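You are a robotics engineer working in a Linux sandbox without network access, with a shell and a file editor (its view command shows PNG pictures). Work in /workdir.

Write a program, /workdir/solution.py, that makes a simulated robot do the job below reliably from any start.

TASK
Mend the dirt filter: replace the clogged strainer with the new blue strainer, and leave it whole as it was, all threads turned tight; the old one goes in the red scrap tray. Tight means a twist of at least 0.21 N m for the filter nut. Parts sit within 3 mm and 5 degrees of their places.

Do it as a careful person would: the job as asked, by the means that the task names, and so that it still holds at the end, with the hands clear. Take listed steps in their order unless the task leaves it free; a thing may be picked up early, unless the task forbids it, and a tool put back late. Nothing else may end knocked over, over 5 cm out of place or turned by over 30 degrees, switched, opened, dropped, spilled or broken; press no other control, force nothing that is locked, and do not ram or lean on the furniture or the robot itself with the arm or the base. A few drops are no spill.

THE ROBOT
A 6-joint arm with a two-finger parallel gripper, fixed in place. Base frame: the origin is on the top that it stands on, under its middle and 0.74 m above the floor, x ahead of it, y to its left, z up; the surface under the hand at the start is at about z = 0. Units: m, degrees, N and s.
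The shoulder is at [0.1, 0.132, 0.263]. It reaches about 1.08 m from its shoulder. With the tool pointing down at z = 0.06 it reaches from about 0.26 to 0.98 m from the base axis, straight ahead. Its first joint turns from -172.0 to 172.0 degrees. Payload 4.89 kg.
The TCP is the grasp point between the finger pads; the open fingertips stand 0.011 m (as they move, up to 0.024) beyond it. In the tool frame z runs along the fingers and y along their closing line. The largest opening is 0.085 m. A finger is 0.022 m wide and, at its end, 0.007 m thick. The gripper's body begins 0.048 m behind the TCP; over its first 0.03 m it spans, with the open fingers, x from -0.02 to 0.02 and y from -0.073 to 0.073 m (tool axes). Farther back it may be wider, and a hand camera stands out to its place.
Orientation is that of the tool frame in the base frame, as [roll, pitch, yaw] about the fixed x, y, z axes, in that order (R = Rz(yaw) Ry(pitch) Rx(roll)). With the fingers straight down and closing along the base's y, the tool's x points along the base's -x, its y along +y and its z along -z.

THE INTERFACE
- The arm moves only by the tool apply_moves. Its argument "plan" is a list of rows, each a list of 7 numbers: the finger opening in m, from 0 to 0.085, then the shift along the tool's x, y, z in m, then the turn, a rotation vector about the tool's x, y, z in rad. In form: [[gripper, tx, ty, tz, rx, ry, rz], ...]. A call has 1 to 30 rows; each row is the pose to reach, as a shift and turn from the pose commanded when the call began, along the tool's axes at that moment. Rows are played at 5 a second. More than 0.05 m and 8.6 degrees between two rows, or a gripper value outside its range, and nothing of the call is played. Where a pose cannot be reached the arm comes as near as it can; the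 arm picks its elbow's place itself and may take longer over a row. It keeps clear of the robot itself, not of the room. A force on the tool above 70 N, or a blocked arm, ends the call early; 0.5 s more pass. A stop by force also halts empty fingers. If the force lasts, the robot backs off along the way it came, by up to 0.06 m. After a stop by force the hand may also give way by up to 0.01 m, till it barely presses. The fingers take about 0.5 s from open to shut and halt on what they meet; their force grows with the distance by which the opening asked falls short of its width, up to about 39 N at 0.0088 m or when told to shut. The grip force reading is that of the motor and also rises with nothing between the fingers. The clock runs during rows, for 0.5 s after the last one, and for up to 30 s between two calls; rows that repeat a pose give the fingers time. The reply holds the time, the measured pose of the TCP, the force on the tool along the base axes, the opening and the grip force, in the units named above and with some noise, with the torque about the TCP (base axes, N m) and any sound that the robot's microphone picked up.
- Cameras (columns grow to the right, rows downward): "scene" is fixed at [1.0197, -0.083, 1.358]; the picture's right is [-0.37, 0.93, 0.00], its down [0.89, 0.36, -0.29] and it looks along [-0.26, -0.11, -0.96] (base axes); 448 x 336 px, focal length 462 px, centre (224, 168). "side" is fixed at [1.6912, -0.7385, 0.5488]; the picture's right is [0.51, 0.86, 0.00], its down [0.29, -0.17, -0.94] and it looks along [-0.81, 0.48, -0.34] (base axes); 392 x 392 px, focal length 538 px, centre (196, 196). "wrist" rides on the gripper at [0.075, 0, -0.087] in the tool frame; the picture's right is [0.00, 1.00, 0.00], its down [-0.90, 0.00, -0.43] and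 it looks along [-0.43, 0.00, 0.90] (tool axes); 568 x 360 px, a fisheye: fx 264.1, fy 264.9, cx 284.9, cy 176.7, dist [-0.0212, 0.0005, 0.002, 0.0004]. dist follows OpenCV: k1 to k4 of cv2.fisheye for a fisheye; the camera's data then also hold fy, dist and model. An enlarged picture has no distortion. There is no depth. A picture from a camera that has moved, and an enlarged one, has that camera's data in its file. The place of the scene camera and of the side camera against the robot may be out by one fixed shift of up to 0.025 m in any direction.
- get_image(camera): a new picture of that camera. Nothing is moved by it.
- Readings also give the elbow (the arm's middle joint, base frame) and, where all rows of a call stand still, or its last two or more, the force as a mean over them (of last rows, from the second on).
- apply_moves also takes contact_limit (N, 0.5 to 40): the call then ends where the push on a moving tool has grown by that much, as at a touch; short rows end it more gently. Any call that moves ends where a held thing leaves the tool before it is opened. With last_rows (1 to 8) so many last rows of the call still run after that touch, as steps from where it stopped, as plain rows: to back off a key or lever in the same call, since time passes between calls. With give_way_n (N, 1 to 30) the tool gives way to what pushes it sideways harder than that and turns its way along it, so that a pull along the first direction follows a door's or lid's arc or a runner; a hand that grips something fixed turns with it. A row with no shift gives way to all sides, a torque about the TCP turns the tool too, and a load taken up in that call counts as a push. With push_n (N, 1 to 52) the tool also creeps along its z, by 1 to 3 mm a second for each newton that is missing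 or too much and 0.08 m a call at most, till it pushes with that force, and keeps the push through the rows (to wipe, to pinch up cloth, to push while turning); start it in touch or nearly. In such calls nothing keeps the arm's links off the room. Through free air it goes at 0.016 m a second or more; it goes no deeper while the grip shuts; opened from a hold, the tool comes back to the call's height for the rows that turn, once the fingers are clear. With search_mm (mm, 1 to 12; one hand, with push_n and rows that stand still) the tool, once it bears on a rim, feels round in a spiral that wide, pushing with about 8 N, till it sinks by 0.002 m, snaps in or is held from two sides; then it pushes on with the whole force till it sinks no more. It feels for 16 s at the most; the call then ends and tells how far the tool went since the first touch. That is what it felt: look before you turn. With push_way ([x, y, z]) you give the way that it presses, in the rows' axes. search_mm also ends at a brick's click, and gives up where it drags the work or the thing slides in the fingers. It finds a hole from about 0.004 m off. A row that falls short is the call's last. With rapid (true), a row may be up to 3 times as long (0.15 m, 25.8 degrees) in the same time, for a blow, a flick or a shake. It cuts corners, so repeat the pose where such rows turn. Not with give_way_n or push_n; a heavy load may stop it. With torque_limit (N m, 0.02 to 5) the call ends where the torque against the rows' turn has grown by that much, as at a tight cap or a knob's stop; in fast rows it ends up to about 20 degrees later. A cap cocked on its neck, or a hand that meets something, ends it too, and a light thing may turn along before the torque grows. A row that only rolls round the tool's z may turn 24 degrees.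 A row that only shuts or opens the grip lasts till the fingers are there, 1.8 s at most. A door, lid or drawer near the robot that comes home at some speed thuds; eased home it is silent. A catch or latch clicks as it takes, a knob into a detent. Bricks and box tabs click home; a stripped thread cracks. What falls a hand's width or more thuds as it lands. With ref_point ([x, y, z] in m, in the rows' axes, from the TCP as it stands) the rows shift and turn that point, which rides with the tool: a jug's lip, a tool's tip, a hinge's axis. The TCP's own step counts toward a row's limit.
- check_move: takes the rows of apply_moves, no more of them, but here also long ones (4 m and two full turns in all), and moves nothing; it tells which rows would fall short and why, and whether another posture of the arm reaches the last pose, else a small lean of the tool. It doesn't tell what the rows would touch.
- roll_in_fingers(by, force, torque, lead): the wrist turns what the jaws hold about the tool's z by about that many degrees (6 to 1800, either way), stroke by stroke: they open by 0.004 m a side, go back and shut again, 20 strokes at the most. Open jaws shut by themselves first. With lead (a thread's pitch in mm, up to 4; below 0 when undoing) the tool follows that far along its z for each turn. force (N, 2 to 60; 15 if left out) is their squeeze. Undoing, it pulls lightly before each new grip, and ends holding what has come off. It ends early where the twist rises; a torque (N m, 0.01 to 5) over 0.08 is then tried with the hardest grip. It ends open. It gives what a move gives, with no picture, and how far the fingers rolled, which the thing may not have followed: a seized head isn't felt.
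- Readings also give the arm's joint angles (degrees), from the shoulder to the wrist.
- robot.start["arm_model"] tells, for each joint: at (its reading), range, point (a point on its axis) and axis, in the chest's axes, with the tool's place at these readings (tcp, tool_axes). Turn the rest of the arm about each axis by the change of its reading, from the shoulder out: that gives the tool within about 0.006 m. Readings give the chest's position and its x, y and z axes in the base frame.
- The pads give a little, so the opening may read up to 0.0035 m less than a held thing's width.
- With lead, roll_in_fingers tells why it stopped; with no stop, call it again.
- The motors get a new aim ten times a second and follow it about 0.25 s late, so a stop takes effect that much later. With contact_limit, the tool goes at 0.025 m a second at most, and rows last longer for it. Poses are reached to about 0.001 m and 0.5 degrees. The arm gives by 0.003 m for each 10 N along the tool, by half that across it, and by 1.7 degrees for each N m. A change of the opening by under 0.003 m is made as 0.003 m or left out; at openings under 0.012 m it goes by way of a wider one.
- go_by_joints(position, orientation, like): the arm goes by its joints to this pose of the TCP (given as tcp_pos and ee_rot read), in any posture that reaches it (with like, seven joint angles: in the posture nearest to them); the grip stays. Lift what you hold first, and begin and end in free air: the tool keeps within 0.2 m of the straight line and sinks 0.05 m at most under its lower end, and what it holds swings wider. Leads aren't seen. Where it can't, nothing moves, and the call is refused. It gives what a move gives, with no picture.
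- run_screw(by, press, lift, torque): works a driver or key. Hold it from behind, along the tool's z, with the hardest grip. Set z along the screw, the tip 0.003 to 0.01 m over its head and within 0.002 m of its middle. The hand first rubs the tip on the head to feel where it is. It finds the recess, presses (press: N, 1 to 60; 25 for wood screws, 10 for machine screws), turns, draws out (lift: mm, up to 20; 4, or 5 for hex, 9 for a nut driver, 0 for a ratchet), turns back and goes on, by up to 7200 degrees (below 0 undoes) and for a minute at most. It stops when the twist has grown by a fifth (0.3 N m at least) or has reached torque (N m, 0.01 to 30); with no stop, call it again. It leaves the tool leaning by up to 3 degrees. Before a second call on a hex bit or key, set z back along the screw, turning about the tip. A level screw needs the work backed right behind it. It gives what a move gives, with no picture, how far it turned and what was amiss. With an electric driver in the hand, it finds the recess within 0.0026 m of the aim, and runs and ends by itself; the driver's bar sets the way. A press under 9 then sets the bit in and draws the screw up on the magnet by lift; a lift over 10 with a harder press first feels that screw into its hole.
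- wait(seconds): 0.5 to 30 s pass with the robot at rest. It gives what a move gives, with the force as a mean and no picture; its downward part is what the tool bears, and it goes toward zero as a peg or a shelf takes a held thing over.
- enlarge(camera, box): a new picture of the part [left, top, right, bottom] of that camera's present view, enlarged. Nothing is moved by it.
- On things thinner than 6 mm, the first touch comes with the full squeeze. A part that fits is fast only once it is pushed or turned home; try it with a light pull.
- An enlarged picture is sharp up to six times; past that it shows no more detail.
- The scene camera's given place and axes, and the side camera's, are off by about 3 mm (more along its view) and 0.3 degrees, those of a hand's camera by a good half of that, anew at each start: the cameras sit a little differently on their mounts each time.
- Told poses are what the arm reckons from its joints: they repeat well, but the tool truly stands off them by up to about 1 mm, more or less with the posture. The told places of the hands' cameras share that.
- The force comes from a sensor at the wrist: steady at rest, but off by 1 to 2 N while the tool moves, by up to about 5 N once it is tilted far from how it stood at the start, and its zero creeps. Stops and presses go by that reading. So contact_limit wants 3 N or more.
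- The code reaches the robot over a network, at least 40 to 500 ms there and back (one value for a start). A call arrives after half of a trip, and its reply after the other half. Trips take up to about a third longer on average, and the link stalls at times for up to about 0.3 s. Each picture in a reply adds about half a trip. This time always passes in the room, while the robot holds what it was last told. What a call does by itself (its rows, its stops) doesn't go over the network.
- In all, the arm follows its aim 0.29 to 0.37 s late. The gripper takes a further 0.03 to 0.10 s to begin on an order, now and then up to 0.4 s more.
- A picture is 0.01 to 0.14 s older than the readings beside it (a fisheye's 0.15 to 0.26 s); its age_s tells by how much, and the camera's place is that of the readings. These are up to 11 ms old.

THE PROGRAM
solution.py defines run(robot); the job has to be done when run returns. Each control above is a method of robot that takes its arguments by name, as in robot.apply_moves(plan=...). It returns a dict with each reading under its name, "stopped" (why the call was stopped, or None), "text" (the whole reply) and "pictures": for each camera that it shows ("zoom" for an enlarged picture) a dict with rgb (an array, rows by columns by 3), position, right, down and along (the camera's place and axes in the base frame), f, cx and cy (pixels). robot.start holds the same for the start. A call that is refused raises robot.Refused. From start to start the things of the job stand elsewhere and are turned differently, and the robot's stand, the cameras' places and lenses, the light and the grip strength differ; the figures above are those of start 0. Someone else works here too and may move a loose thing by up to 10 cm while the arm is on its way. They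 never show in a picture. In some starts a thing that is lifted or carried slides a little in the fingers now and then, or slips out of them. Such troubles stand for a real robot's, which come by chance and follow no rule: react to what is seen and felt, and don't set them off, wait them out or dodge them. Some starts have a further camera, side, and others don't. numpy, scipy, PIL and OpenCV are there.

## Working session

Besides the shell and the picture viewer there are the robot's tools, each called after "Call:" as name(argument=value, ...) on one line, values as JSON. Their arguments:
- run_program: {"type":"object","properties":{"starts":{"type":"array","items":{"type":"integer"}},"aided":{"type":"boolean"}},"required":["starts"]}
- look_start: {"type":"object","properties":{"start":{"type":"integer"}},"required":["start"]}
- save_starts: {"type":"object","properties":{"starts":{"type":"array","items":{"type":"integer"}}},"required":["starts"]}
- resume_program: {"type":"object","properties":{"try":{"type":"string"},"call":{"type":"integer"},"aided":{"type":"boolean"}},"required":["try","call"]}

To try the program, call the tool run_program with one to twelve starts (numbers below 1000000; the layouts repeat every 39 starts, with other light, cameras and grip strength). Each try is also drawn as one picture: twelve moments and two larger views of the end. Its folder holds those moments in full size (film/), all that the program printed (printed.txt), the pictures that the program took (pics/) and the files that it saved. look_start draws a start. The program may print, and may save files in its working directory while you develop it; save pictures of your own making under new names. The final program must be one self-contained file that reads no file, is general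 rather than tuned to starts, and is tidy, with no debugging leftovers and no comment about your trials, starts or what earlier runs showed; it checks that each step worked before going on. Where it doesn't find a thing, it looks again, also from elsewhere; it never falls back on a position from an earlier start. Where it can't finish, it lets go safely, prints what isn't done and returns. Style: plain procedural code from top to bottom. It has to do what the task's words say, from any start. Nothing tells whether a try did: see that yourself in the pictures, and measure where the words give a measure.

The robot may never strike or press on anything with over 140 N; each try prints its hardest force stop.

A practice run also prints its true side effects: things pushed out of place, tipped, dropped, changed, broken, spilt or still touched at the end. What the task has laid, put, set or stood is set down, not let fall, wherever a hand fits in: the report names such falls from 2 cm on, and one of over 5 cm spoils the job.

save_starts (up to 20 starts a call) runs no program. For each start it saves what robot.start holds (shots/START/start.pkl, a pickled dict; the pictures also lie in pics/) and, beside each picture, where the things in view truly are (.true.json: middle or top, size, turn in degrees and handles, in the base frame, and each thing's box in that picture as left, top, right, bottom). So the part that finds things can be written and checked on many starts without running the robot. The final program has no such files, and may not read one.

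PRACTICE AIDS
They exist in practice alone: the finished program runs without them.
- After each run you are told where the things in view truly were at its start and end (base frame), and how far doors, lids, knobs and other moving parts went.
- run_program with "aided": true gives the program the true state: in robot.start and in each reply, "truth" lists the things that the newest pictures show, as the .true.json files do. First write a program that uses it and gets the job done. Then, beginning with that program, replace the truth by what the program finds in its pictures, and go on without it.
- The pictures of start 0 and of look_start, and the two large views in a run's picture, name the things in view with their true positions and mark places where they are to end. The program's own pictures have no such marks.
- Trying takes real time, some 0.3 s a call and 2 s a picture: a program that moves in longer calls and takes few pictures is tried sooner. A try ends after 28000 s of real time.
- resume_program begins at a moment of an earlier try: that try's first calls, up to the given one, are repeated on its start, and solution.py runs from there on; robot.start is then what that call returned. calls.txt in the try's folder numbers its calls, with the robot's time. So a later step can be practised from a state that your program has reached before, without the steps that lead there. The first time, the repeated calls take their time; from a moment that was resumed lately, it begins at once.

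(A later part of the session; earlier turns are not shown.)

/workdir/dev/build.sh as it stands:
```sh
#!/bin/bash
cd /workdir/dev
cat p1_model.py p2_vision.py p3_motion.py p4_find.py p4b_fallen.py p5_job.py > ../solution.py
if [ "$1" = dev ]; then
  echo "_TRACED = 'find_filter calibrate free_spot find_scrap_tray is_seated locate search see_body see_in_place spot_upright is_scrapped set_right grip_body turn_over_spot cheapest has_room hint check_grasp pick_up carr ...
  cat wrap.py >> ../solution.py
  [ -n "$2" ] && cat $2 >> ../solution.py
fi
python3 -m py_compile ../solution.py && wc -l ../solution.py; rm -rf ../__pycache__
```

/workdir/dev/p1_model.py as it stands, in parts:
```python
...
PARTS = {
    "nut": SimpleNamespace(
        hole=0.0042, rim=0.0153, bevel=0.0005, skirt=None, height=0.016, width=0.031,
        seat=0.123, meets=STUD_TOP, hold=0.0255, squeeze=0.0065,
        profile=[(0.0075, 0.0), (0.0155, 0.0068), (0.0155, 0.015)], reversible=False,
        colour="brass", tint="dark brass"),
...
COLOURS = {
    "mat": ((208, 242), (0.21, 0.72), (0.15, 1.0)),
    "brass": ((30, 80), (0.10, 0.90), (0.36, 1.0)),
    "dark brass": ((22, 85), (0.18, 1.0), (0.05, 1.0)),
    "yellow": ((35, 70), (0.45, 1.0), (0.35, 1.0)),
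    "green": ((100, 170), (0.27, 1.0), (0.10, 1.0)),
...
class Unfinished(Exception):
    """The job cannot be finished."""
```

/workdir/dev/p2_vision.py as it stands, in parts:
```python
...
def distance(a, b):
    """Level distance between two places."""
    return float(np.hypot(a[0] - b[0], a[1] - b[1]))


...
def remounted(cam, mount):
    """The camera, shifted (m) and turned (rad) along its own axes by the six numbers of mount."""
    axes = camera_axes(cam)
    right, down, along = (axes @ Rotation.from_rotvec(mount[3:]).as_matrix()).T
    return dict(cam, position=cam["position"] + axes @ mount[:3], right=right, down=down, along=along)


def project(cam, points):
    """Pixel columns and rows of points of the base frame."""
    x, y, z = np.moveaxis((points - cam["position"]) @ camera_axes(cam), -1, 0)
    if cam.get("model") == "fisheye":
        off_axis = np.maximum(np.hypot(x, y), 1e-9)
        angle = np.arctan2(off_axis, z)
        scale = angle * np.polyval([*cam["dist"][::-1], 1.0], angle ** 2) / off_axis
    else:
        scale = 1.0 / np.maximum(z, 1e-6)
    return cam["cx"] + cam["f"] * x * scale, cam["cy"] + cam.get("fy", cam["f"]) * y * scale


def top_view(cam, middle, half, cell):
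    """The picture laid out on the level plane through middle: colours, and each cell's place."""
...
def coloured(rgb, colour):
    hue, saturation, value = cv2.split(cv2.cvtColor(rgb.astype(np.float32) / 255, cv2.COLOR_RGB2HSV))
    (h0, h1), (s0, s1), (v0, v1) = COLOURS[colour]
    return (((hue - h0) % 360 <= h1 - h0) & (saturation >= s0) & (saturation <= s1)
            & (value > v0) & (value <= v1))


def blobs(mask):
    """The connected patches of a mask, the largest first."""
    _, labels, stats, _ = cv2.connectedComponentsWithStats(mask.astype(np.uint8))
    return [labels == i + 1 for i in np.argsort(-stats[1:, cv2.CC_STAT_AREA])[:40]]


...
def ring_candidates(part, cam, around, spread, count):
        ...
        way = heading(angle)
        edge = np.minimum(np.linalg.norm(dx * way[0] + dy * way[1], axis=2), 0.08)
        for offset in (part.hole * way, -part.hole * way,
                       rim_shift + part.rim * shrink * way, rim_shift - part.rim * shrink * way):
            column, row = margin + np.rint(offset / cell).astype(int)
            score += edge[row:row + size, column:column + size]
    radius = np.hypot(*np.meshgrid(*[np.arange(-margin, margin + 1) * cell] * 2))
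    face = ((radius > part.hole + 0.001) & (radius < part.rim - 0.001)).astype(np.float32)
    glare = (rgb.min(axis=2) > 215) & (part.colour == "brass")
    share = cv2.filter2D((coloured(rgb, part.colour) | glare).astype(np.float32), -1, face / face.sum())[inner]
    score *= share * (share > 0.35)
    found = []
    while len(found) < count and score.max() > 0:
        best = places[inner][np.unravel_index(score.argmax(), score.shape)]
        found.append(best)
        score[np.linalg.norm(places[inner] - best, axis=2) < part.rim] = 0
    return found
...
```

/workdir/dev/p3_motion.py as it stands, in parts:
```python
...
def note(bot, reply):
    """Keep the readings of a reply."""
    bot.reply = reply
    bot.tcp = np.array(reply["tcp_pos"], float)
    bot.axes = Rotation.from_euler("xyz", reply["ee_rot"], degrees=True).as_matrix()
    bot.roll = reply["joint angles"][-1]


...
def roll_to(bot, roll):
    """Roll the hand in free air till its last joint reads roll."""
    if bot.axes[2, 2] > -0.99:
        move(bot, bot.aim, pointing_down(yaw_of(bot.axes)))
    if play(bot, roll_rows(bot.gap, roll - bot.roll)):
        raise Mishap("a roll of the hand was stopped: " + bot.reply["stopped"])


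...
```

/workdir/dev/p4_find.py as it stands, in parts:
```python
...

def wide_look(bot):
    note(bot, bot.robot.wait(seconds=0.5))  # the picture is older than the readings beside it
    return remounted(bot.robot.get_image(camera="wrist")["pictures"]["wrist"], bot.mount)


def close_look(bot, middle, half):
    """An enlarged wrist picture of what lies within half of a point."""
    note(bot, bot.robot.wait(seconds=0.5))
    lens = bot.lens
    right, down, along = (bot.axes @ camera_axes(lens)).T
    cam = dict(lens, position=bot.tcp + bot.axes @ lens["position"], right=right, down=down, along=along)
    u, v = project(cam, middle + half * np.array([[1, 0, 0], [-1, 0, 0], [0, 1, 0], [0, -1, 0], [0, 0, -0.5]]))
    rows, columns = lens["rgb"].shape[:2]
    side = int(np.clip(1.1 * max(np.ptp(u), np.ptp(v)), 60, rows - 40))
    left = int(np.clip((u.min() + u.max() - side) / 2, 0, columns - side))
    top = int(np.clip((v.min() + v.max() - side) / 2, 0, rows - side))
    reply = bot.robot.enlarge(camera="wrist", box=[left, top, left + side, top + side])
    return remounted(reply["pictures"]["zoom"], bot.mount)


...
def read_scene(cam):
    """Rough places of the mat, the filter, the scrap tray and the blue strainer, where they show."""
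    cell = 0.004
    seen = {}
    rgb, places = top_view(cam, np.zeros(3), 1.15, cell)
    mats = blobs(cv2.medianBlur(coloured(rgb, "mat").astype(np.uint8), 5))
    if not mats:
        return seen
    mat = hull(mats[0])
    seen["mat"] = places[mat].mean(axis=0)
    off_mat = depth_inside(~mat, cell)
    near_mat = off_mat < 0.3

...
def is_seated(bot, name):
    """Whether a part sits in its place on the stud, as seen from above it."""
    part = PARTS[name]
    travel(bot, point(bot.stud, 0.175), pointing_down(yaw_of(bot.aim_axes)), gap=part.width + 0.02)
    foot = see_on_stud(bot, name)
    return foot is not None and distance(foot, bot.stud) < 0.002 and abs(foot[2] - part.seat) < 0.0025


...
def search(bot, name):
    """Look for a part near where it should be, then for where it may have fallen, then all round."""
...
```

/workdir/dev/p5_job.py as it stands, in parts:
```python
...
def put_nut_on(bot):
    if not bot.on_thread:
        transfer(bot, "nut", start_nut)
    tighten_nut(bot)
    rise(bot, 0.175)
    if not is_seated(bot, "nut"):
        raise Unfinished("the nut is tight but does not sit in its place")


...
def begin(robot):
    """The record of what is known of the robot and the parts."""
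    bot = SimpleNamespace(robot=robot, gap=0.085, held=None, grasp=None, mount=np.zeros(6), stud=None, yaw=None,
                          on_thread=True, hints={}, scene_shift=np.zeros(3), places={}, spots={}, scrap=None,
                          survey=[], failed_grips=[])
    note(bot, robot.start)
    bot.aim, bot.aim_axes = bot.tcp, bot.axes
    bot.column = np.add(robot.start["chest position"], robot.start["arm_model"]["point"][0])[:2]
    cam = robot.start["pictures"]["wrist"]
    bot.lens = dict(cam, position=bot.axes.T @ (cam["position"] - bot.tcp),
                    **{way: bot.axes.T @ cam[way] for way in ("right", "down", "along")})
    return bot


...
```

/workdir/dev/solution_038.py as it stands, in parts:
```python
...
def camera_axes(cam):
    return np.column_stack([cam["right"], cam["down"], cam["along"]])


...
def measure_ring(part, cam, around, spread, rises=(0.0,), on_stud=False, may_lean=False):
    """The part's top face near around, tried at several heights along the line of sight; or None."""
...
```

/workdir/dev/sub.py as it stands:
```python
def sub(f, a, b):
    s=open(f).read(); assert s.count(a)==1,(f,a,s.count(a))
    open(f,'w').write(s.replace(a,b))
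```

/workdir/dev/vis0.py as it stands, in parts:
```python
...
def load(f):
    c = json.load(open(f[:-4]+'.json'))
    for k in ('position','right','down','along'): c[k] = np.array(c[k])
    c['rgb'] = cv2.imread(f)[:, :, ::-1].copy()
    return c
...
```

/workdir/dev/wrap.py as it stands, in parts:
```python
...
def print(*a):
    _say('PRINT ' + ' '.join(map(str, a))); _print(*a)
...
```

```bash
cd /workdir && cat > dev/t32.py <<'E'
"""face colours of every ring fit in logged runs -> /tmp/faces.pkl"""
import sys,glob,re,pickle,cv2,numpy as np
sys.path.insert(0,'/workdir/dev'); import solution_038 as S
out=[]
for f in sorted(sum((glob.glob(f'/workdir/runs/{r}_*/log.txt') for r in sys.argv[1:]),[])):
    try: rec=pickle.load(open(f.replace('log.txt','replies.pkl'),'rb'))
    except Exception as e: continue
    start=cv2.imdecode(rec[0][1]['pictures']['wrist']['rgb'],1)
    px=cv2.blur(start,(3,3)).reshape(-1,3); pal=px.min(1); white=px[pal>=np.percentile(pal,99.5)].mean(0)
    ctx=None; held=None; mount=np.zeros(6); n=None
    for l in open(f):
        m=re.match(r"> (\w+) \[(?:'([^']*)')?",l)
        if m:
            if m.group(1) in('pick_up','undo_nut'): held=m.group(2) or 'nut'
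            if m.group(1) in('see_in_place','spot_upright','is_seated','calibrate','check_grasp'): ctx=(m.group(1),m.group(2) or (held if m.group(1)=='check_grasp' else 'nut'))
        m=re.match(r"  #(\d+) enlarge",l)
        if m: n=int(m.group(1))
        if l.startswith('< calibrate'): mount=np.array(re.findall(r'-?\d+\.\d*',l)[:6],float)/1000
        if l.startswith('    ring') and 'None' not in l:
            q=float(l.rsplit(',',1)[1].strip(' )\n'))
            if q<0.73: continue
            top=np.array(re.findall(r'-?\d+\.\d*',l)[:3],float); p=S.PARTS[ctx[1]]
            c=rec[n][1]['pictures']['zoom']; cam=S.remounted(dict(c,rgb=cv2.imdecode(c['rgb'],1)),mount)
            rgb,pl=S.top_view(cam,top,p.rim,0.001); r=np.linalg.norm(pl-top,axis=2)
            out.append((f.split('/')[-2],ctx,white,rgb[(r>p.hole+.001)&(r<p.rim-.001)]))
pickle.dump(out,open('/tmp/faces.pkl','wb')); print(len(out))
E
time python dev/t32.py 019 023 024 026 034 035 036 037
cat > dev/t33.py <<'E'
import sys,pickle,cv2,numpy as np,collections
sys.path.insert(0,'/workdir/dev'); import solution_038 as S
np.set_printoptions(precision=2,suppress=True,linewidth=200)
F=pickle.load(open('/tmp/faces.pkl','rb'))
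for name,p in S.PARTS.items():
    for bal in (0,1):
        H=[];Sh=[]
        for run,ctx,white,px in F:
            if ctx[1]!=name: continue
            if bal: px=np.uint8(np.minimum(px*(white.mean()/white),255))
            hsv=cv2.cvtColor(np.float32(px[None]/255),cv2.COLOR_RGB2HSV)[0]
            if name=='ring magnet': hsv[:,0]=(hsv[:,0]+180)%360+180
            H.append(np.median(hsv,0)); Sh.append((S.coloured(px[None],p.colour)[0]|((px.min(1)>215)&(name=='nut'))).mean())
        H=np.array(H)
        print(f'{name:17s}',bal,len(H),*[np.percentile(H[:,k],[0,1,50,99,100]) for k in range(3)],np.sort(Sh)[:6])
    print(S.COLOURS[p.colour])
E
python dev/t33.py
```

```text
3664
nut               0 1127 [38.14 39.05 44.62 64.12 74.59] [0.03 0.15 0.63 0.72 0.74] [0.38 0.52 0.89 1.   1.  ] [0.59 0.77 0.77 0.78 0.8  0.81]
nut               1 1127 [37.95 39.16 44.33 67.04 84.71] [0.05 0.09 0.62 0.7  0.73] [0.38 0.51 0.88 1.   1.  ] [0.35 0.56 0.76 0.76 0.76 0.78]
((30, 80), (0.1, 0.9), (0.36, 1.0))
seal collar       0 584 [118.5  123.63 133.92 141.26 141.7 ] [0.43 0.44 0.53 0.58 0.59] [0.19 0.26 0.54 0.72 0.76] [0.91 0.91 0.91 0.91 0.91 0.92]
seal collar       1 584 [125.45 127.4  136.23 140.91 141.82] [0.43 0.45 0.53 0.58 0.59] [0.19 0.25 0.53 0.71 0.76] [0.91 0.91 0.91 0.91 0.91 0.92]
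((100, 170), (0.27, 1.0), (0.1, 1.0))
bowl              0 577 [  0.    13.14  44.32 300.   300.  ] [0.01 0.02 0.06 0.18 0.23] [0.09 0.14 0.27 0.36 0.4 ] [0.9  0.91 0.91 0.91 0.91 0.91]
bowl              1 577 [ 12.  15. 220. 330. 336.] [0.01 0.02 0.05 0.13 0.14] [0.09 0.14 0.27 0.36 0.4 ] [0.9  0.91 0.91 0.91 0.91 0.92]
((0, 360), (0.0, 0.42), (0.0, 0.58))
ring magnet       0 605 [359.42 360.   363.36 366.31 367.29] [0.48 0.53 0.66 0.74 0.76] [0.34 0.46 0.73 1.   1.  ] [0.86 0.87 0.87 0.87 0.87 0.87]
ring magnet       1 605 [358.85 359.52 362.38 364.91 366.91] [0.5  0.53 0.65 0.73 0.76] [0.33 0.46 0.72 0.99 1.  ] [0.86 0.87 0.87 0.87 0.87 0.87]
((345, 375), (0.4, 1.0), (0.18, 1.0))
clogged strainer  0 387 [24.   24.48 26.75 30.   30.7 ] [0.35 0.36 0.45 0.53 0.54] [0.14 0.18 0.41 0.57 0.64] [0.86 0.89 0.89 0.89 0.89 0.89]
clogged strainer  1 387 [20.77 22.48 25.71 29.07 30.  ] [0.36 0.37 0.43 0.5  0.51] [0.13 0.17 0.41 0.56 0.64] [0.85 0.89 0.89 0.89 0.89 0.89]
((10, 52), (0.18, 0.85), (0.08, 0.8))
blue strainer     0 384 [213.8  215.48 218.02 220.41 221.68] [0.51 0.52 0.64 0.74 0.75] [0.39 0.43 0.75 1.   1.  ] [0.89 0.9  0.9  0.9  0.9  0.9 ]
blue strainer     1 384 [213.8  215.73 218.88 221.84 222.78] [0.52 0.54 0.65 0.74 0.76] [0.4  0.46 0.77 1.   1.  ] [0.89 0.9  0.9  0.9  0.9  0.9 ]
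((205, 240), (0.27, 1.0), (0.15, 1.0))
real	0m35.340s
user	0m29.147s
sys	0m1.878s
```

```bash
cd /workdir && cat > dev/t34.py <<'E'
import sys,pickle,cv2,numpy as np,collections,functools
sys.path.insert(0,'/workdir/dev'); import solution_038 as S
np.set_printoptions(precision=3,suppress=True,linewidth=200)
F=pickle.load(open('/tmp/faces.pkl','rb'))
@functools.lru_cache(None)
def est(run):
    im=cv2.imread(f'/workdir/runs/{run}/pics/000_wrist.png')[...,::-1].copy()
    px=cv2.blur(im,(3,3)).reshape(-1,3); pal=px.min(1)
    o={'none':np.ones(3),'white':px[pal>=np.percentile(pal,99.5)].mean(0)}
    p2=pal*(px.max(1)<245)
    for pc in (99.5,98,95,90): o[f'unclip{pc}']=np.median(px[p2>=np.percentile(p2,pc)],axis=0)
    o['mat']=np.median(im[S.coloured(im,'mat')],axis=0)/[.79,1,1.43]
    return o
if __name__=='__main__':
  for k in est(F[0][0]):
    line=f'{k:12s}'
    for name in ('clogged strainer','bowl','seal collar'):
        L=collections.defaultdict(list)
        for run,ctx,white,px in F:
            if ctx[1]==name:
                c=np.median(px,axis=0)/est(run)[k]; L[run].append(np.log(c[[0,2]]/c[1]))
        L=np.array([np.mean(v,0) for v in L.values()]); line+=f' {L.mean(0)} {L.std(0)}'
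    e=est('038_start37')[k]; print(line,e/e[1])
  for f,pts in (('203',[(165,270),(420,290),(284,185)]),('288',[(175,290),(405,300)]),('305',[(185,290),(410,300)])):
    im=cv2.imread(f'/workdir/runs/038_start37/pics/{f}_zoom.png')[...,::-1]
    for x,y in pts:
        p=im[y-3:y+4,x-3:x+4].reshape(-1,3).mean(0)
        print(f,p,*[cv2.cvtColor(np.float32((p*e.mean()/e)[None,None]/255),cv2.COLOR_RGB2HSV).ravel()[:2] for e in est('038_start37').values()])
E
python dev/t34.py
```

```text
none         [ 0.283 -0.309] [0.034 0.038] [ 0.019 -0.016] [0.037 0.039] [-0.771 -0.531] [0.044 0.037] [1. 1. 1.]
white        [ 0.279 -0.281] [0.026 0.029] [0.015 0.012] [0.029 0.03 ] [-0.775 -0.503] [0.04  0.028] [0.851 1.    1.   ]
unclip99.5   [ 0.279 -0.269] [0.026 0.02 ] [0.015 0.024] [0.029 0.02 ] [-0.775 -0.491] [0.041 0.02 ] [0.854 1.    1.013]
unclip98     [ 0.282 -0.262] [0.029 0.017] [0.019 0.031] [0.033 0.017] [-0.771 -0.484] [0.044 0.017] [0.883 1.    1.005]
unclip95     [ 0.295 -0.262] [0.031 0.015] [0.032 0.031] [0.034 0.015] [-0.758 -0.484] [0.045 0.016] [0.797 1.    1.094]
unclip90     [ 0.305 -0.263] [0.031 0.016] [0.041 0.03 ] [0.034 0.015] [-0.749 -0.485] [0.044 0.017] [0.77  1.    1.105]
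mat          [ 0.274 -0.308] [0.015 0.019] [ 0.01  -0.015] [0.013 0.018] [-0.78 -0.53] [0.022 0.023] [0.799 1.    1.147]
203 [100.714  94.592  82.204] [40.154  0.184] [20.555  0.306] [21.923  0.312] [23.734  0.283] [22.788  0.405] [21.486  0.431] [25.33   0.431]
203 [89.347 85.367 74.816] [43.567  0.163] [20.97   0.288] [22.445  0.294] [24.44   0.264] [23.309  0.39 ] [21.926  0.416] [25.974  0.416]
203 [93.918 89.245 78.061] [42.317  0.169] [20.764  0.293] [22.208  0.299] [24.134  0.27 ] [23.097  0.394] [21.744  0.421] [25.728  0.421]
288 [127.918 121.163 104.51 ] [42.685  0.183] [21.803  0.305] [23.156  0.311] [25.142  0.282] [23.677  0.405] [22.293  0.431] [26.174  0.431]
288 [127.143 120.041 103.816] [41.732  0.183] [21.344  0.305] [22.702  0.311] [24.622  0.283] [23.348  0.405] [21.995  0.431] [25.86   0.431]
305 [112.122 105.306  90.163] [41.375  0.196] [21.835  0.316] [23.126  0.322] [25.043  0.294] [23.577  0.414] [22.222  0.44 ] [25.992  0.44 ]
305 [107.    101.245  87.531] [42.264  0.182] [21.528  0.304] [22.891  0.31 ] [24.845  0.281] [23.494  0.404] [22.125  0.43 ] [26.008  0.43 ]
```

```bash
cd /workdir/dev && python - <<'E'
from sub import sub
sub('p2_vision.py','''def project(cam, points):''','''def white_gains(cam):
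    """Gains for red, green and blue that take off a camera's colour cast: they turn its palest patches grey."""
    pixels = cv2.blur(cam["rgb"], (3, 3)).reshape(-1, 3)
    paleness = pixels.min(axis=1) * (pixels.max(axis=1) < 245)
    white = np.median(pixels[paleness >= np.percentile(paleness, 99)], axis=0) + 1
    return white.mean() / white


def balanced(cam, gains):
    return dict(cam, rgb=cv2.transform(cam["rgb"], np.diag(gains)))


def project(cam, points):''')
sub('p2_vision.py','''glare = (rgb.min(axis=2) > 215) & (part.colour == "brass")''','''glare = (rgb[..., :2].min(axis=2) > 215) & (part.colour == "brass")''')
sub('p4_find.py','''def wide_look(bot):
    note(bot, bot.robot.wait(seconds=0.5))  # the picture is older than the readings beside it
    return remounted(bot.robot.get_image(camera="wrist")["pictures"]["wrist"], bot.mount)
''','''def corrected(bot, cam):
    """A picture of the wrist camera, with its true mount and without its colour cast."""
    return balanced(remounted(cam, bot.mount), bot.gains)


def wide_look(bot):
    note(bot, bot.robot.wait(seconds=0.5))  # the picture is older than the readings beside it
    return corrected(bot, bot.robot.get_image(camera="wrist")["pictures"]["wrist"])
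''')
sub('p4_find.py','''return remounted(reply["pictures"]["zoom"], bot.mount)''','''return corrected(bot, reply["pictures"]["zoom"])''')
sub('p4_find.py','''top_view(cam, np.zeros(3), 1.15, cell)''','''top_view(balanced(cam, white_gains(cam)), np.zeros(3), 1.15, cell)''')
sub('p5_job.py','''                    **{way: bot.axes.T @ cam[way] for way in ("right", "down", "along")})
''','''                    **{way: bot.axes.T @ cam[way] for way in ("right", "down", "along")})
    bot.gains = white_gains(cam)
''')
sub('p5_job.py','''    if not is_seated(bot, "nut"):
        raise Unfinished("the nut is tight but does not sit in its place")
''','''    for roll in (bot.roll, -110.0, 70.0):  # glare may hide it from one side
        roll_to(bot, roll)
        if is_seated(bot, "nut"):
            return
    raise Unfinished("the nut is tight but was not seen in its place")
''')
E
./build.sh && cat > t35.py <<'E'
"""scene hints and mat masks, old against new, with made-up casts too"""
import sys,glob,re,cv2,json,numpy as np
sys.path[:0]=['/workdir','/workdir/dev']; import solution as N, solution_038 as O
def load(f):
    j=json.load(open(f[:-3]+'json')); return dict({k:np.array(v) if isinstance(v,list) else v for k,v in j.items()},rgb=cv2.imread(f)[...,::-1].copy())
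if __name__=='__main__':
  seen={}
  for f in sorted(glob.glob('/workdir/runs/*/pics/000_scene.png')): seen[int(re.search(r'start(\d+)',f).group(1))]=f
  import collections; C=collections.Counter()
  for s,f in sorted(seen.items()):
    cam=load(f); ref=O.read_scene(cam)
    for cast in ((1,1,1),(.8,1,1.15),(1.2,1,.85)):
        c=N.balanced(cam,np.array(cast,float))
        for tag,M in (('old',O),('new',N)):
            h=M.read_scene(c)
            for k in ('mat','filter','scrap tray','blue strainer'):
                st='miss' if k not in h else 'gain' if k not in ref else 'ok' if N.distance(h[k],ref[k])<.02 else 'off'
                if st!='ok':
                    C[cast,tag,k,st]+=1
                    if cast==(1,1,1): print(s,tag,k,st,h.get(k),ref.get(k))
  print(len(seen)); [print(k,v) for k,v in sorted(C.items())]
E
time python t35.py
```

```text
1394 ../solution.py
32 old blue strainer miss None None
32 new blue strainer miss None None
62 new blue strainer off [ 0.46665538 -0.46169612  0.045     ] [ 0.29704744 -0.16387935  0.045     ]
81 old blue strainer miss None None
81 new blue strainer gain [2.93300782e-01 1.99117690e-04 4.50000000e-02] None
141 old blue strainer miss None None
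141 new blue strainer miss None None
143 old filter miss None None
143 new filter miss None None
198 new filter miss None [ 0.45248039 -0.16546608  0.07      ]
131
((0.8, 1, 1.15), 'new', 'blue strainer', 'gain') 1
((0.8, 1, 1.15), 'new', 'blue strainer', 'miss') 10
((0.8, 1, 1.15), 'new', 'blue strainer', 'off') 6
((0.8, 1, 1.15), 'new', 'filter', 'miss') 5
((0.8, 1, 1.15), 'new', 'filter', 'off') 8
((0.8, 1, 1.15), 'new', 'mat', 'off') 13
((0.8, 1, 1.15), 'old', 'blue strainer', 'gain') 2
((0.8, 1, 1.15), 'old', 'blue strainer', 'miss') 92
((0.8, 1, 1.15), 'old', 'blue strainer', 'off') 20
((0.8, 1, 1.15), 'old', 'filter', 'miss') 53
((0.8, 1, 1.15), 'old', 'filter', 'off') 4
((0.8, 1, 1.15), 'old', 'mat', 'off') 3
((1, 1, 1), 'new', 'blue strainer', 'gain') 1
((1, 1, 1), 'new', 'blue strainer', 'miss') 2
((1, 1, 1), 'new', 'blue strainer', 'off') 1
((1, 1, 1), 'new', 'filter', 'miss') 2
((1, 1, 1), 'old', 'blue strainer', 'miss') 3
((1, 1, 1), 'old', 'filter', 'miss') 1
((1.2, 1, 0.85), 'new', 'blue strainer', 'gain') 1
((1.2, 1, 0.85), 'new', 'blue strainer', 'miss') 40
((1.2, 1, 0.85), 'new', 'blue strainer', 'off') 2
((1.2, 1, 0.85), 'new', 'filter', 'gain') 1
((1.2, 1, 0.85), 'new', 'filter', 'miss') 26
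((1.2, 1, 0.85), 'new', 'filter', 'off') 4
((1.2, 1, 0.85), 'new', 'mat', 'miss') 2
((1.2, 1, 0.85), 'new', 'mat', 'off') 31
((1.2, 1, 0.85), 'new', 'scrap tray', 'miss') 8
((1.2, 1, 0.85), 'new', 'scrap tray', 'off') 12
((1.2, 1, 0.85), 'old', 'blue strainer', 'miss') 119
((1.2, 1, 0.85), 'old', 'filter', 'gain') 1
((1.2, 1, 0.85), 'old', 'filter', 'miss') 62
((1.2, 1, 0.85), 'old', 'filter', 'off') 7
((1.2, 1, 0.85), 'old', 'mat', 'miss') 6
((1.2, 1, 0.85), 'old', 'mat', 'off') 89
((1.2, 1, 0.85), 'old', 'scrap tray', 'miss') 22
((1.2, 1, 0.85), 'old', 'scrap tray', 'off') 33
real	0m55.966s
user	0m53.981s
sys	0m6.052s
```

```bash
cd /workdir/dev && cat > t36.py <<'E'
from t35 import *
np.set_printoptions(precision=3,suppress=True,linewidth=200)
for kind in ('scene','wrist'):
    seen={}
    for f in sorted(glob.glob(f'/workdir/runs/*/pics/000_{kind}.png')): seen[int(re.search(r'start(\d+)',f).group(1))]=f
    R=[]
    for s,f in sorted(seen.items()):
        cam=load(f); g=N.white_gains(cam); b=N.balanced(cam,g)
        m=cv2.erode(N.blobs(cv2.medianBlur(O.coloured(cam['rgb'],'mat').astype(np.uint8),5))[0].astype(np.uint8),None,iterations=2)>0
        row=[s,*g]
        for c in (cam,b):
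            hsv=cv2.cvtColor(c['rgb'].astype(np.float32)/255,cv2.COLOR_RGB2HSV)[m]
            row+=[*np.percentile(hsv[:,0],[5,95]),*np.percentile(hsv[:,1],[5,95])]
        R.append(row+[m.mean()])
    R=np.array(R); print(kind); print(np.percentile(R,[0,5,50,95,100],axis=0)); print(R[np.isin(R[:,0],(37,62,198))])
    if kind=='scene':
        cv2.imwrite('/tmp/m.png',np.vstack([np.hstack([load(seen[s])['rgb'],N.balanced(load(seen[s]),N.white_gains(load(seen[s])))['rgb']]) for s in (62,198)])[...,::-1])
E
python t36.py
```

```text
scene
[[  4.      0.876   0.973   0.981 215.172 218.75    0.239   0.361 217.143 220.976   0.288   0.401   0.048]
 [ 18.      0.931   0.982   0.998 217.552 220.748   0.317   0.422 219.409 222.354   0.379   0.484   0.093]
 [101.      0.97    0.991   1.04  219.623 223.2     0.368   0.477 220.519 223.636   0.417   0.514   0.152]
 [198.5     1.01    1.004   1.09  221.62  225.653   0.42    0.528 221.756 225.123   0.436   0.539   0.228]
 [205.      1.036   1.01    1.153 225.    230.909   0.456   0.551 222.74  228.293   0.445   0.559   0.256]]
[[ 37.      0.97    0.999   1.033 220.541 225.      0.355   0.466 220.253 224.384   0.395   0.497   0.218]
 [ 62.      0.982   0.994   1.024 218.507 223.562   0.364   0.51  219.512 224.211   0.389   0.53    0.256]
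 [198.      0.99    0.999   1.011 220.253 223.291   0.375   0.473 220.244 223.171   0.387   0.485   0.121]]
wrist
[[  4.      0.915   0.954   0.941 211.2   218.63    0.247   0.385 215.551 221.333   0.264   0.432   0.014]
 [ 18.      0.934   0.971   0.989 214.393 220.127   0.314   0.425 216.754 221.932   0.337   0.472   0.032]
 [101.      0.985   0.989   1.028 218.571 222.128   0.373   0.494 220.    223.562   0.408   0.525   0.14 ]
 [198.5     1.025   1.001   1.087 221.023 225.      0.455   0.552 222.958 226.617   0.45    0.553   0.236]
 [205.      1.114   1.006   1.111 222.5   227.368   0.54    0.656 223.784 228.      0.467   0.592   0.258]]
[[ 37.      1.114   0.962   0.941 213.548 219.153   0.54    0.656 218.095 222.857   0.455   0.592   0.217]
 [ 62.      0.986   0.999   1.016 218.734 223.704   0.389   0.522 218.961 223.636   0.406   0.536   0.152]
 [198.      0.994   0.994   1.013 218.526 220.69    0.432   0.538 219.252 221.333   0.444   0.548   0.136]]
```

View /tmp/m.png

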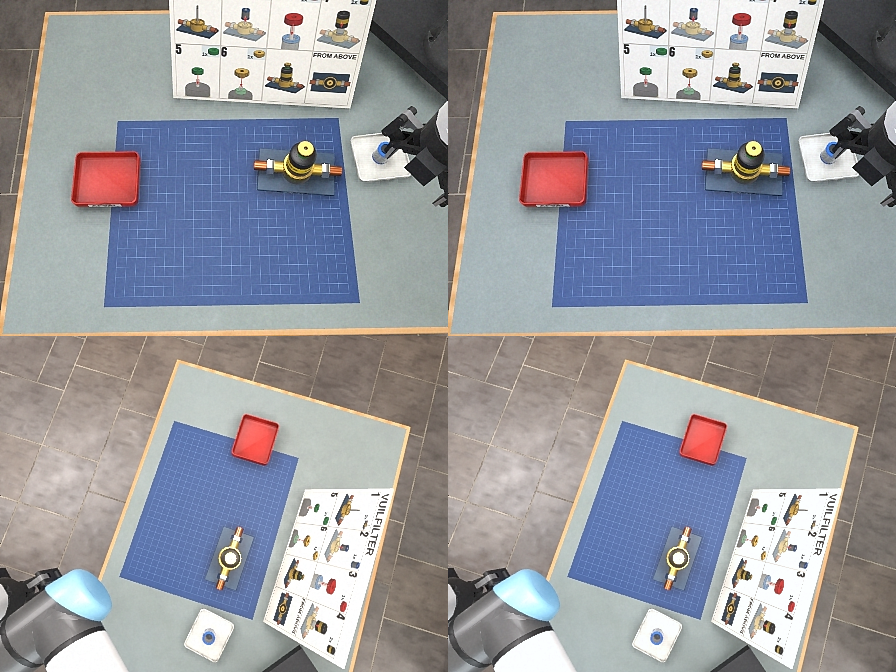

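```bash
cd /workdir/dev && python - <<'E'
from t35 import *
d='/workdir/runs/038_start37/pics/'
g=N.white_gains(load(d+'000_wrist.png'))
for f,name,z,on in (('005','nut',.139,0),('022','nut',.139,0),('467','nut',.139,0),('203','clogged strainer',.092,1)):
    cam=load(d+f+'_zoom.png'); ray=N.camera_axes(cam)@[(284-cam['cx'])/cam['f'],(284-cam['cy'])/cam['f'],1]
    top=cam['position']+ray*(z-cam['position'][2])/ray[2]
    print(f,O.measure_ring(O.PARTS[name],cam,top,.012,(0.,),on),N.measure_ring(N.PARTS[name],N.balanced(cam,g),top,.012,(0.,),on))
E
./build.sh dev
```

```text
005 None namespace(top=array([ 0.4368841 , -0.02722176,  0.13699284]), axis=array([ 4.13322166e-05, -3.33348411e-05,  9.99999999e-01]), quality=0.8958333333333333)
022 None namespace(top=array([ 0.43553036, -0.02711791,  0.14268948]), axis=array([-3.40256829e-05, -2.89155182e-05,  9.99999999e-01]), quality=0.8321428571428571)
467 None namespace(top=array([ 0.43700568, -0.02769895,  0.1429736 ]), axis=array([ 6.54462796e-06, -3.11618207e-05,  9.99999999e-01]), quality=0.9930555555555556)
203 None namespace(top=array([ 0.43562328, -0.02690434,  0.0954093 ]), axis=array([ 3.64060616e-05, -1.08252732e-05,  9.99999999e-01]), quality=0.9920634920634921)
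1471 ../solution.py
```

Call:
run_program(starts=[37,62,198,6,51,33,16,29,90,45,47,92], aided=true)

```text
start 37: the program ran to its end; ended at 469 s after 331 calls; force stops 0; side effects: none; picture: runs/039_start37/film.png
truly, at the start (base frame, m): filter head middle [0.437, -0.028, 0.066], turned 157.0 degrees; blue strainer middle [0.283, 0.088, 0.027], turned 142.0 degrees; filter bowl middle [0.437, -0.028, 0.08], turned 157.0 degrees; seal collar middle [0.437, -0.028, 0.118], turned 157.0 degrees; filter nut middle [0.437, -0.028, 0.131], turned 157.0 degrees; scrap top [0.775, -0.27, 0.004], turned 140.0 degrees; dirt filter leaflet middle [0.314, -0.252, 0.133], turned 133.0 degrees; red scrap tray middle [0.775, -0.27, 0.015], turned 140.0 degrees
truly, at the end (base frame, m): filter head middle [0.436, -0.028, 0.066], turned 156.0 degrees; blue strainer middle [0.437, -0.028, 0.069], turned 142.0 degrees; filter bowl middle [0.437, -0.029, 0.08], turned 158.0 degrees; seal collar middle [0.436, -0.029, 0.118], turned 155.0 degrees; filter nut middle [0.436, -0.028, 0.131], turned -171.0 degrees; clogged strainer middle [0.772, -0.27, 0.027], turned 157.0 degrees; scrap top [0.775, -0.27, 0.004], turned 140.0 degrees; dirt filter leaflet middle [0.314, -0.252, 0.133], turned 133.0 degrees; spares tray middle [0.283, 0.088, 0.007], turned 142.0 degrees
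Done: the blue strainer is in, the nut is tight and the clogged strainer is in the scrap tray.

start 62: the program ran to its end; ended at 461 s after 338 calls; force stops 0; side effects: none; picture: runs/039_start62/film.png
truly, at the start (base frame, m): filter head middle [0.504, -0.027, 0.066], turned 136.0 degrees; blue strainer middle [0.332, 0.067, 0.027], turned 148.0 degrees; filter bowl middle [0.504, -0.027, 0.08], turned 136.0 degrees; seal collar middle [0.504, -0.027, 0.118], turned 136.0 degrees; filter nut middle [0.504, -0.027, 0.131], turned 136.0 degrees; scrap top [0.842, -0.275, 0.004], turned 142.0 degrees; spares tray middle [0.332, 0.067, 0.007], turned 148.0 degrees
truly, at the end (base frame, m): filter head middle [0.504, -0.027, 0.066], turned 136.0 degrees; blue strainer middle [0.505, -0.027, 0.069], turned 147.0 degrees; filter bowl middle [0.504, -0.026, 0.08], turned 135.0 degrees; seal collar middle [0.504, -0.027, 0.118], turned 155.0 degrees; filter nut middle [0.504, -0.027, 0.131], turned -167.0 degrees; clogged strainer middle [0.841, -0.274, 0.027], turned 134.0 degrees; scrap top [0.843, -0.275, 0.004], turned 142.0 degrees; dirt filter leaflet middle [0.385, -0.278, 0.133], turned 137.0 degrees; spares tray middle [0.332, 0.067, 0.007], turned 148.0 degrees
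Done: the blue strainer is in, the nut is tight and the clogged strainer is in the scrap tray.

start 198: the program ran to its end; ended at 452 s after 326 calls; force stops 0; side effects: none; picture: runs/039_start198/film.png
truly, at the start (base frame, m): filter head middle [0.45, -0.19, 0.066], turned 127.0 degrees; blue strainer middle [0.3, -0.016, 0.027], turned 119.0 degrees; filter bowl middle [0.45, -0.19, 0.08], turned 127.0 degrees; seal collar middle [0.45, -0.19, 0.118], turned 127.0 degrees; filter nut middle [0.45, -0.19, 0.131], turned 127.0 degrees; scrap top [0.711, -0.463, 0.004], turned 129.0 degrees
truly, at the end (base frame, m): filter head middle [0.451, -0.189, 0.066], turned 127.0 degrees; blue strainer middle [0.451, -0.19, 0.069], turned 120.0 degrees; filter bowl middle [0.45, -0.19, 0.08], turned 125.0 degrees; seal collar middle [0.451, -0.189, 0.118], turned 120.0 degrees; filter nut middle [0.451, -0.189, 0.131], turned 173.0 degrees; clogged strainer middle [0.711, -0.461, 0.027], turned 127.0 degrees; scrap top [0.712, -0.463, 0.004], turned 129.0 degrees; dirt filter leaflet middle [0.291, -0.394, 0.133], turned 127.0 degrees; spares tray middle [0.3, -0.016, 0.007], turned 119.0 degrees
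Done: the blue strainer is in, the nut is tight and the clogged strainer is in the scrap tray.

start 6: the program ran to its end; ended at 637 s after 380 calls; force stops 0; side effects: none; picture: runs/039_start6/film.png
truly, at the start (base frame, m): filter head middle [0.606, 0.001, 0.066], turned 138.0 degrees; blue strainer middle [0.377, 0.043, 0.027], turned 134.0 degrees; filter bowl middle [0.606, 0.001, 0.08], turned 138.0 degrees; seal collar middle [0.606, 0.001, 0.118], turned 138.0 degrees; filter nut middle [0.606, 0.001, 0.131], turned 138.0 degrees; scrap top [0.884, -0.307, 0.004], turned 139.0 degrees; spares tray middle [0.377, 0.043, 0.007], turned 134.0 degrees; dirt filter leaflet middle [0.343, -0.24, 0.133], turned 145.0 degrees
truly, at the end (base frame, m): filter head middle [0.606, 0.001, 0.066], turned 138.0 degrees; blue strainer middle [0.606, 0.001, 0.069], turned 134.0 degrees; filter bowl middle [0.606, 0.001, 0.08], turned 135.0 degrees; seal collar middle [0.606, 0.001, 0.118], turned 138.0 degrees; filter nut middle [0.606, 0.001, 0.131], turned -158.0 degrees; clogged strainer middle [0.884, -0.306, 0.027], turned 137.0 degrees; scrap top [0.884, -0.308, 0.004], turned 139.0 degrees; spares tray middle [0.377, 0.043, 0.007], turned 134.0 degrees; dirt filter leaflet middle [0.343, -0.24, 0.133], turned 145.0 degrees
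the fingers met something on their way down to the blue strainer; trying again
the ring magnet slipped out of the fingers; trying again
the bowl does not come home; trying again
the nut slipped out of the fingers; trying again
Done: the blue strainer is in, the nut is tight and the clogged strainer is in the scrap tray.

start 51: the program ran to its end; ended at 513 s after 343 calls; force stops 0; side effects: none; picture: runs/039_start51/film.png
truly, at the start (base frame, m): filter head middle [0.267, -0.464, 0.066], turned 127.0 degrees; blue strainer middle [0.067, -0.327, 0.027], turned 123.0 degrees; filter bowl middle [0.267, -0.464, 0.08], turned 127.0 degrees; seal collar middle [0.267, -0.464, 0.118], turned 127.0 degrees; filter nut middle [0.267, -0.464, 0.131], turned 127.0 degrees; scrap top [0.525, -0.74, 0.004], turned 132.0 degrees; dirt filter leaflet middle [-0.028, -0.543, 0.133], turned 143.0 degrees; spares tray middle [0.067, -0.327, 0.007], turned 123.0 degrees
truly, at the end (base frame, m): filter head middle [0.267, -0.464, 0.066], turned 127.0 degrees; blue strainer middle [0.267, -0.464, 0.069], turned 129.0 degrees; filter bowl middle [0.267, -0.464, 0.08], turned 127.0 degrees; seal collar middle [0.266, -0.464, 0.118], turned 128.0 degrees; filter nut middle [0.267, -0.464, 0.131], turned -179.0 degrees; clogged strainer middle [0.525, -0.743, 0.027], turned 128.0 degrees; scrap top [0.526, -0.741, 0.004], turned 132.0 degrees; dirt filter leaflet middle [-0.028, -0.543, 0.133], turned 143.0 degrees; spares tray middle [0.067, -0.327, 0.007], turned 123.0 degrees
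Done: the blue strainer is in, the nut is tight and the clogged strainer is in the scrap tray.

start 33: the program ran to its end; ended at 597 s after 357 calls; force stops 0; side effects: none; picture: runs/039_start33/film.png
truly, at the start (base frame, m): filter head middle [0.504, -0.056, 0.066], turned 131.0 degrees; blue strainer middle [0.326, 0.046, 0.027], turned 115.0 degrees; filter bowl middle [0.504, -0.056, 0.08], turned 131.0 degrees; seal collar middle [0.504, -0.056, 0.118], turned 131.0 degrees; filter nut middle [0.504, -0.056, 0.131], turned 131.0 degrees; scrap top [0.75, -0.394, 0.004], turned 128.0 degrees; dirt filter leaflet middle [0.288, -0.256, 0.133], turned 119.0 degrees; red scrap tray middle [0.75, -0.394, 0.015], turned 128.0 degrees
truly, at the end (base frame, m): filter head middle [0.504, -0.056, 0.066], turned 131.0 degrees; blue strainer middle [0.504, -0.056, 0.069], turned 113.0 degrees; filter bowl middle [0.505, -0.056, 0.08], turned 129.0 degrees; seal collar middle [0.504, -0.056, 0.118], turned 131.0 degrees; filter nut middle [0.504, -0.056, 0.131], turned -170.0 degrees; clogged strainer middle [0.748, -0.394, 0.027], turned 129.0 degrees; scrap top [0.75, -0.394, 0.004], turned 128.0 degrees; dirt filter leaflet middle [0.288, -0.256, 0.133], turned 119.0 degrees; spares tray middle [0.326, 0.045, 0.007], turned 115.0 degrees
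the clogged strainer slipped out of the fingers; trying again
the clogged strainer slipped out of the fingers; trying again
Done: the blue strainer is in, the nut is tight and the clogged strainer is in the scrap tray.

start 16: the program ran to its end; ended at 540 s after 318 calls; force stops 0; side effects: none; picture: runs/039_start16/film.png
truly, at the start (base frame, m): filter head middle [0.363, -0.474, 0.066], turned 91.0 degrees; blue strainer middle [0.259, -0.233, 0.027], turned 80.0 degrees; filter bowl middle [0.363, -0.474, 0.08], turned 91.0 degrees; seal collar middle [0.363, -0.474, 0.118], turned 91.0 degrees; filter nut middle [0.363, -0.474, 0.131], turned 91.0 degrees; scrap top [0.293, -0.853, 0.004], turned 88.0 degrees; dirt filter leaflet middle [0.001, -0.516, 0.133], turned 100.0 degrees; spares tray middle [0.259, -0.233, 0.007], turned 80.0 degrees
truly, at the end (base frame, m): filter head middle [0.363, -0.474, 0.066], turned 91.0 degrees; blue strainer middle [0.363, -0.474, 0.069], turned 81.0 degrees; filter bowl middle [0.363, -0.474, 0.08], turned 91.0 degrees; seal collar middle [0.363, -0.474, 0.118], turned 92.0 degrees; filter nut middle [0.363, -0.474, 0.131], turned 143.0 degrees; clogged strainer middle [0.293, -0.851, 0.027], turned 91.0 degrees; scrap top [0.293, -0.854, 0.004], turned 88.0 degrees; spares tray middle [0.259, -0.233, 0.007], turned 80.0 degrees
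Done: the blue strainer is in, the nut is tight and the clogged strainer is in the scrap tray.

start 29: the program ran to its end; ended at 518 s after 325 calls; force stops 0; side effects: none; picture: runs/039_start29/film.png
truly, at the start (base frame, m): filter head middle [0.209, -0.493, 0.066], turned 82.0 degrees; blue strainer middle [0.204, -0.225, 0.027], turned 66.0 degrees; filter bowl middle [0.209, -0.493, 0.08], turned 82.0 degrees; seal collar middle [0.209, -0.493, 0.118], turned 82.0 degrees; filter nut middle [0.209, -0.493, 0.131], turned 82.0 degrees; scrap top [0.231, -0.864, 0.004], turned 88.0 degrees
truly, at the end (base frame, m): filter head middle [0.209, -0.493, 0.066], turned 82.0 degrees; blue strainer middle [0.209, -0.493, 0.069], turned 66.0 degrees; filter bowl middle [0.209, -0.493, 0.08], turned 82.0 degrees; seal collar middle [0.208, -0.493, 0.118], turned 87.0 degrees; filter nut middle [0.209, -0.493, 0.131], turned 124.0 degrees; clogged strainer middle [0.23, -0.863, 0.027], turned 82.0 degrees; scrap top [0.231, -0.865, 0.004], turned 88.0 degrees; dirt filter leaflet middle [-0.022, -0.533, 0.133], turned 81.0 degrees; spares tray middle [0.204, -0.225, 0.007], turned 66.0 degrees
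Done: the blue strainer is in, the nut is tight and the clogged strainer is in the scrap tray.

start 90: the program ran to its end; ended at 605 s after 356 calls; force stops 0; side effects: none; picture: runs/039_start90/film.png
truly, at the start (base frame, m): filter head middle [0.267, -0.464, 0.066], turned 127.0 degrees; blue strainer middle [0.067, -0.327, 0.027], turned 123.0 degrees; filter bowl middle [0.267, -0.464, 0.08], turned 127.0 degrees; seal collar middle [0.267, -0.464, 0.118], turned 127.0 degrees; filter nut middle [0.267, -0.464, 0.131], turned 127.0 degrees; scrap top [0.525, -0.74, 0.004], turned 132.0 degrees; red scrap tray middle [0.525, -0.74, 0.015], turned 132.0 degrees
truly, at the end (base frame, m): filter head middle [0.267, -0.464, 0.066], turned 127.0 degrees; blue strainer middle [0.266, -0.464, 0.069], turned 122.0 degrees; filter bowl middle [0.267, -0.464, 0.08], turned 127.0 degrees; seal collar middle [0.266, -0.464, 0.118], turned 128.0 degrees; filter nut middle [0.267, -0.464, 0.131], turned 177.0 degrees; clogged strainer middle [0.526, -0.742, 0.027], turned 127.0 degrees; scrap top [0.525, -0.741, 0.004], turned 132.0 degrees; dirt filter leaflet middle [-0.028, -0.543, 0.133], turned 143.0 degrees; spares tray middle [0.067, -0.327, 0.007], turned 123.0 degrees
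Done: the blue strainer is in, the nut is tight and the clogged strainer is in the scrap tray.

start 45: the program ran to its end; ended at 547 s after 314 calls; force stops 0; side effects: none; picture: runs/039_start45/film.png
truly, at the start (base frame, m): filter head middle [0.606, 0.001, 0.066], turned 138.0 degrees; blue strainer middle [0.377, 0.043, 0.027], turned 134.0 degrees; filter bowl middle [0.606, 0.001, 0.08], turned 138.0 degrees; seal collar middle [0.606, 0.001, 0.118], turned 138.0 degrees; filter nut middle [0.606, 0.001, 0.131], turned 138.0 degrees; scrap top [0.884, -0.307, 0.004], turned 139.0 degrees; dirt filter leaflet middle [0.343, -0.24, 0.133], turned 145.0 degrees
truly, at the end (base frame, m): filter head middle [0.606, 0.001, 0.066], turned 138.0 degrees; blue strainer middle [0.606, 0.001, 0.069], turned 135.0 degrees; filter bowl middle [0.606, 0.001, 0.08], turned 136.0 degrees; seal collar middle [0.606, 0.001, 0.118], turned 138.0 degrees; filter nut middle [0.606, 0.001, 0.131], turned -157.0 degrees; clogged strainer middle [0.884, -0.306, 0.027], turned 136.0 degrees; scrap top [0.884, -0.307, 0.004], turned 139.0 degrees; spares tray middle [0.377, 0.043, 0.007], turned 134.0 degrees; dirt filter leaflet middle [0.343, -0.24, 0.133], turned 145.0 degrees
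Done: the blue strainer is in, the nut is tight and the clogged strainer is in the scrap tray.

start 47: the program ran to its end; ended at 486 s after 340 calls; force stops 0; side effects: none; picture: runs/039_start47/film.png
truly, at the start (base frame, m): filter head middle [0.573, -0.022, 0.066], turned 152.0 degrees; blue strainer middle [0.37, 0.05, 0.027], turned 117.0 degrees; filter bowl middle [0.573, -0.022, 0.08], turned 152.0 degrees; seal collar middle [0.573, -0.022, 0.118], turned 152.0 degrees; filter nut middle [0.573, -0.022, 0.131], turned 152.0 degrees; scrap top [0.869, -0.301, 0.004], turned 140.0 degrees; spares tray middle [0.37, 0.05, 0.007], turned 117.0 degrees
truly, at the end (base frame, m): filter head middle [0.573, -0.022, 0.066], turned 152.0 degrees; blue strainer middle [0.573, -0.022, 0.069], turned 117.0 degrees; filter bowl middle [0.572, -0.022, 0.08], turned 157.0 degrees; seal collar middle [0.573, -0.023, 0.118], turned 155.0 degrees; filter nut middle [0.573, -0.022, 0.131], turned -169.0 degrees; clogged strainer middle [0.868, -0.3, 0.027], turned 154.0 degrees; scrap top [0.869, -0.301, 0.004], turned 140.0 degrees; spares tray middle [0.37, 0.05, 0.007], turned 117.0 degrees; dirt filter leaflet middle [0.373, -0.293, 0.133], turned 140.0 degrees
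the ring magnet does not come home; trying again
Done: the blue strainer is in, the nut is tight and the clogged strainer is in the scrap tray.

start 92: the program ran to its end; ended at 535 s after 322 calls; force stops 0; side effects: none; picture: runs/039_start92/film.png
truly, at the start (base frame, m): filter head middle [0.581, -0.053, 0.066], turned 113.0 degrees; blue strainer middle [0.359, 0.039, 0.027], turned 154.0 degrees; filter bowl middle [0.581, -0.053, 0.08], turned 113.0 degrees; seal collar middle [0.581, -0.053, 0.118], turned 113.0 degrees; filter nut middle [0.581, -0.053, 0.131], turned 113.0 degrees; scrap top [0.847, -0.372, 0.004], turned 135.0 degrees; dirt filter leaflet middle [0.377, -0.316, 0.133], turned 124.0 degrees
truly, at the end (base frame, m): filter head middle [0.581, -0.053, 0.066], turned 113.0 degrees; filter bowl middle [0.581, -0.053, 0.08], turned 113.0 degrees; seal collar middle [0.581, -0.052, 0.118], turned 105.0 degrees; filter nut middle [0.581, -0.053, 0.131], turned 151.0 degrees; clogged strainer middle [0.845, -0.373, 0.027], turned 113.0 degrees; scrap top [0.847, -0.372, 0.004], turned 135.0 degrees; dirt filter leaflet middle [0.377, -0.316, 0.133], turned 124.0 degrees; spares tray middle [0.359, 0.04, 0.007], turned 154.0 degrees
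Done: the blue strainer is in, the nut is tight and the clogged strainer is in the scrap tray.
```

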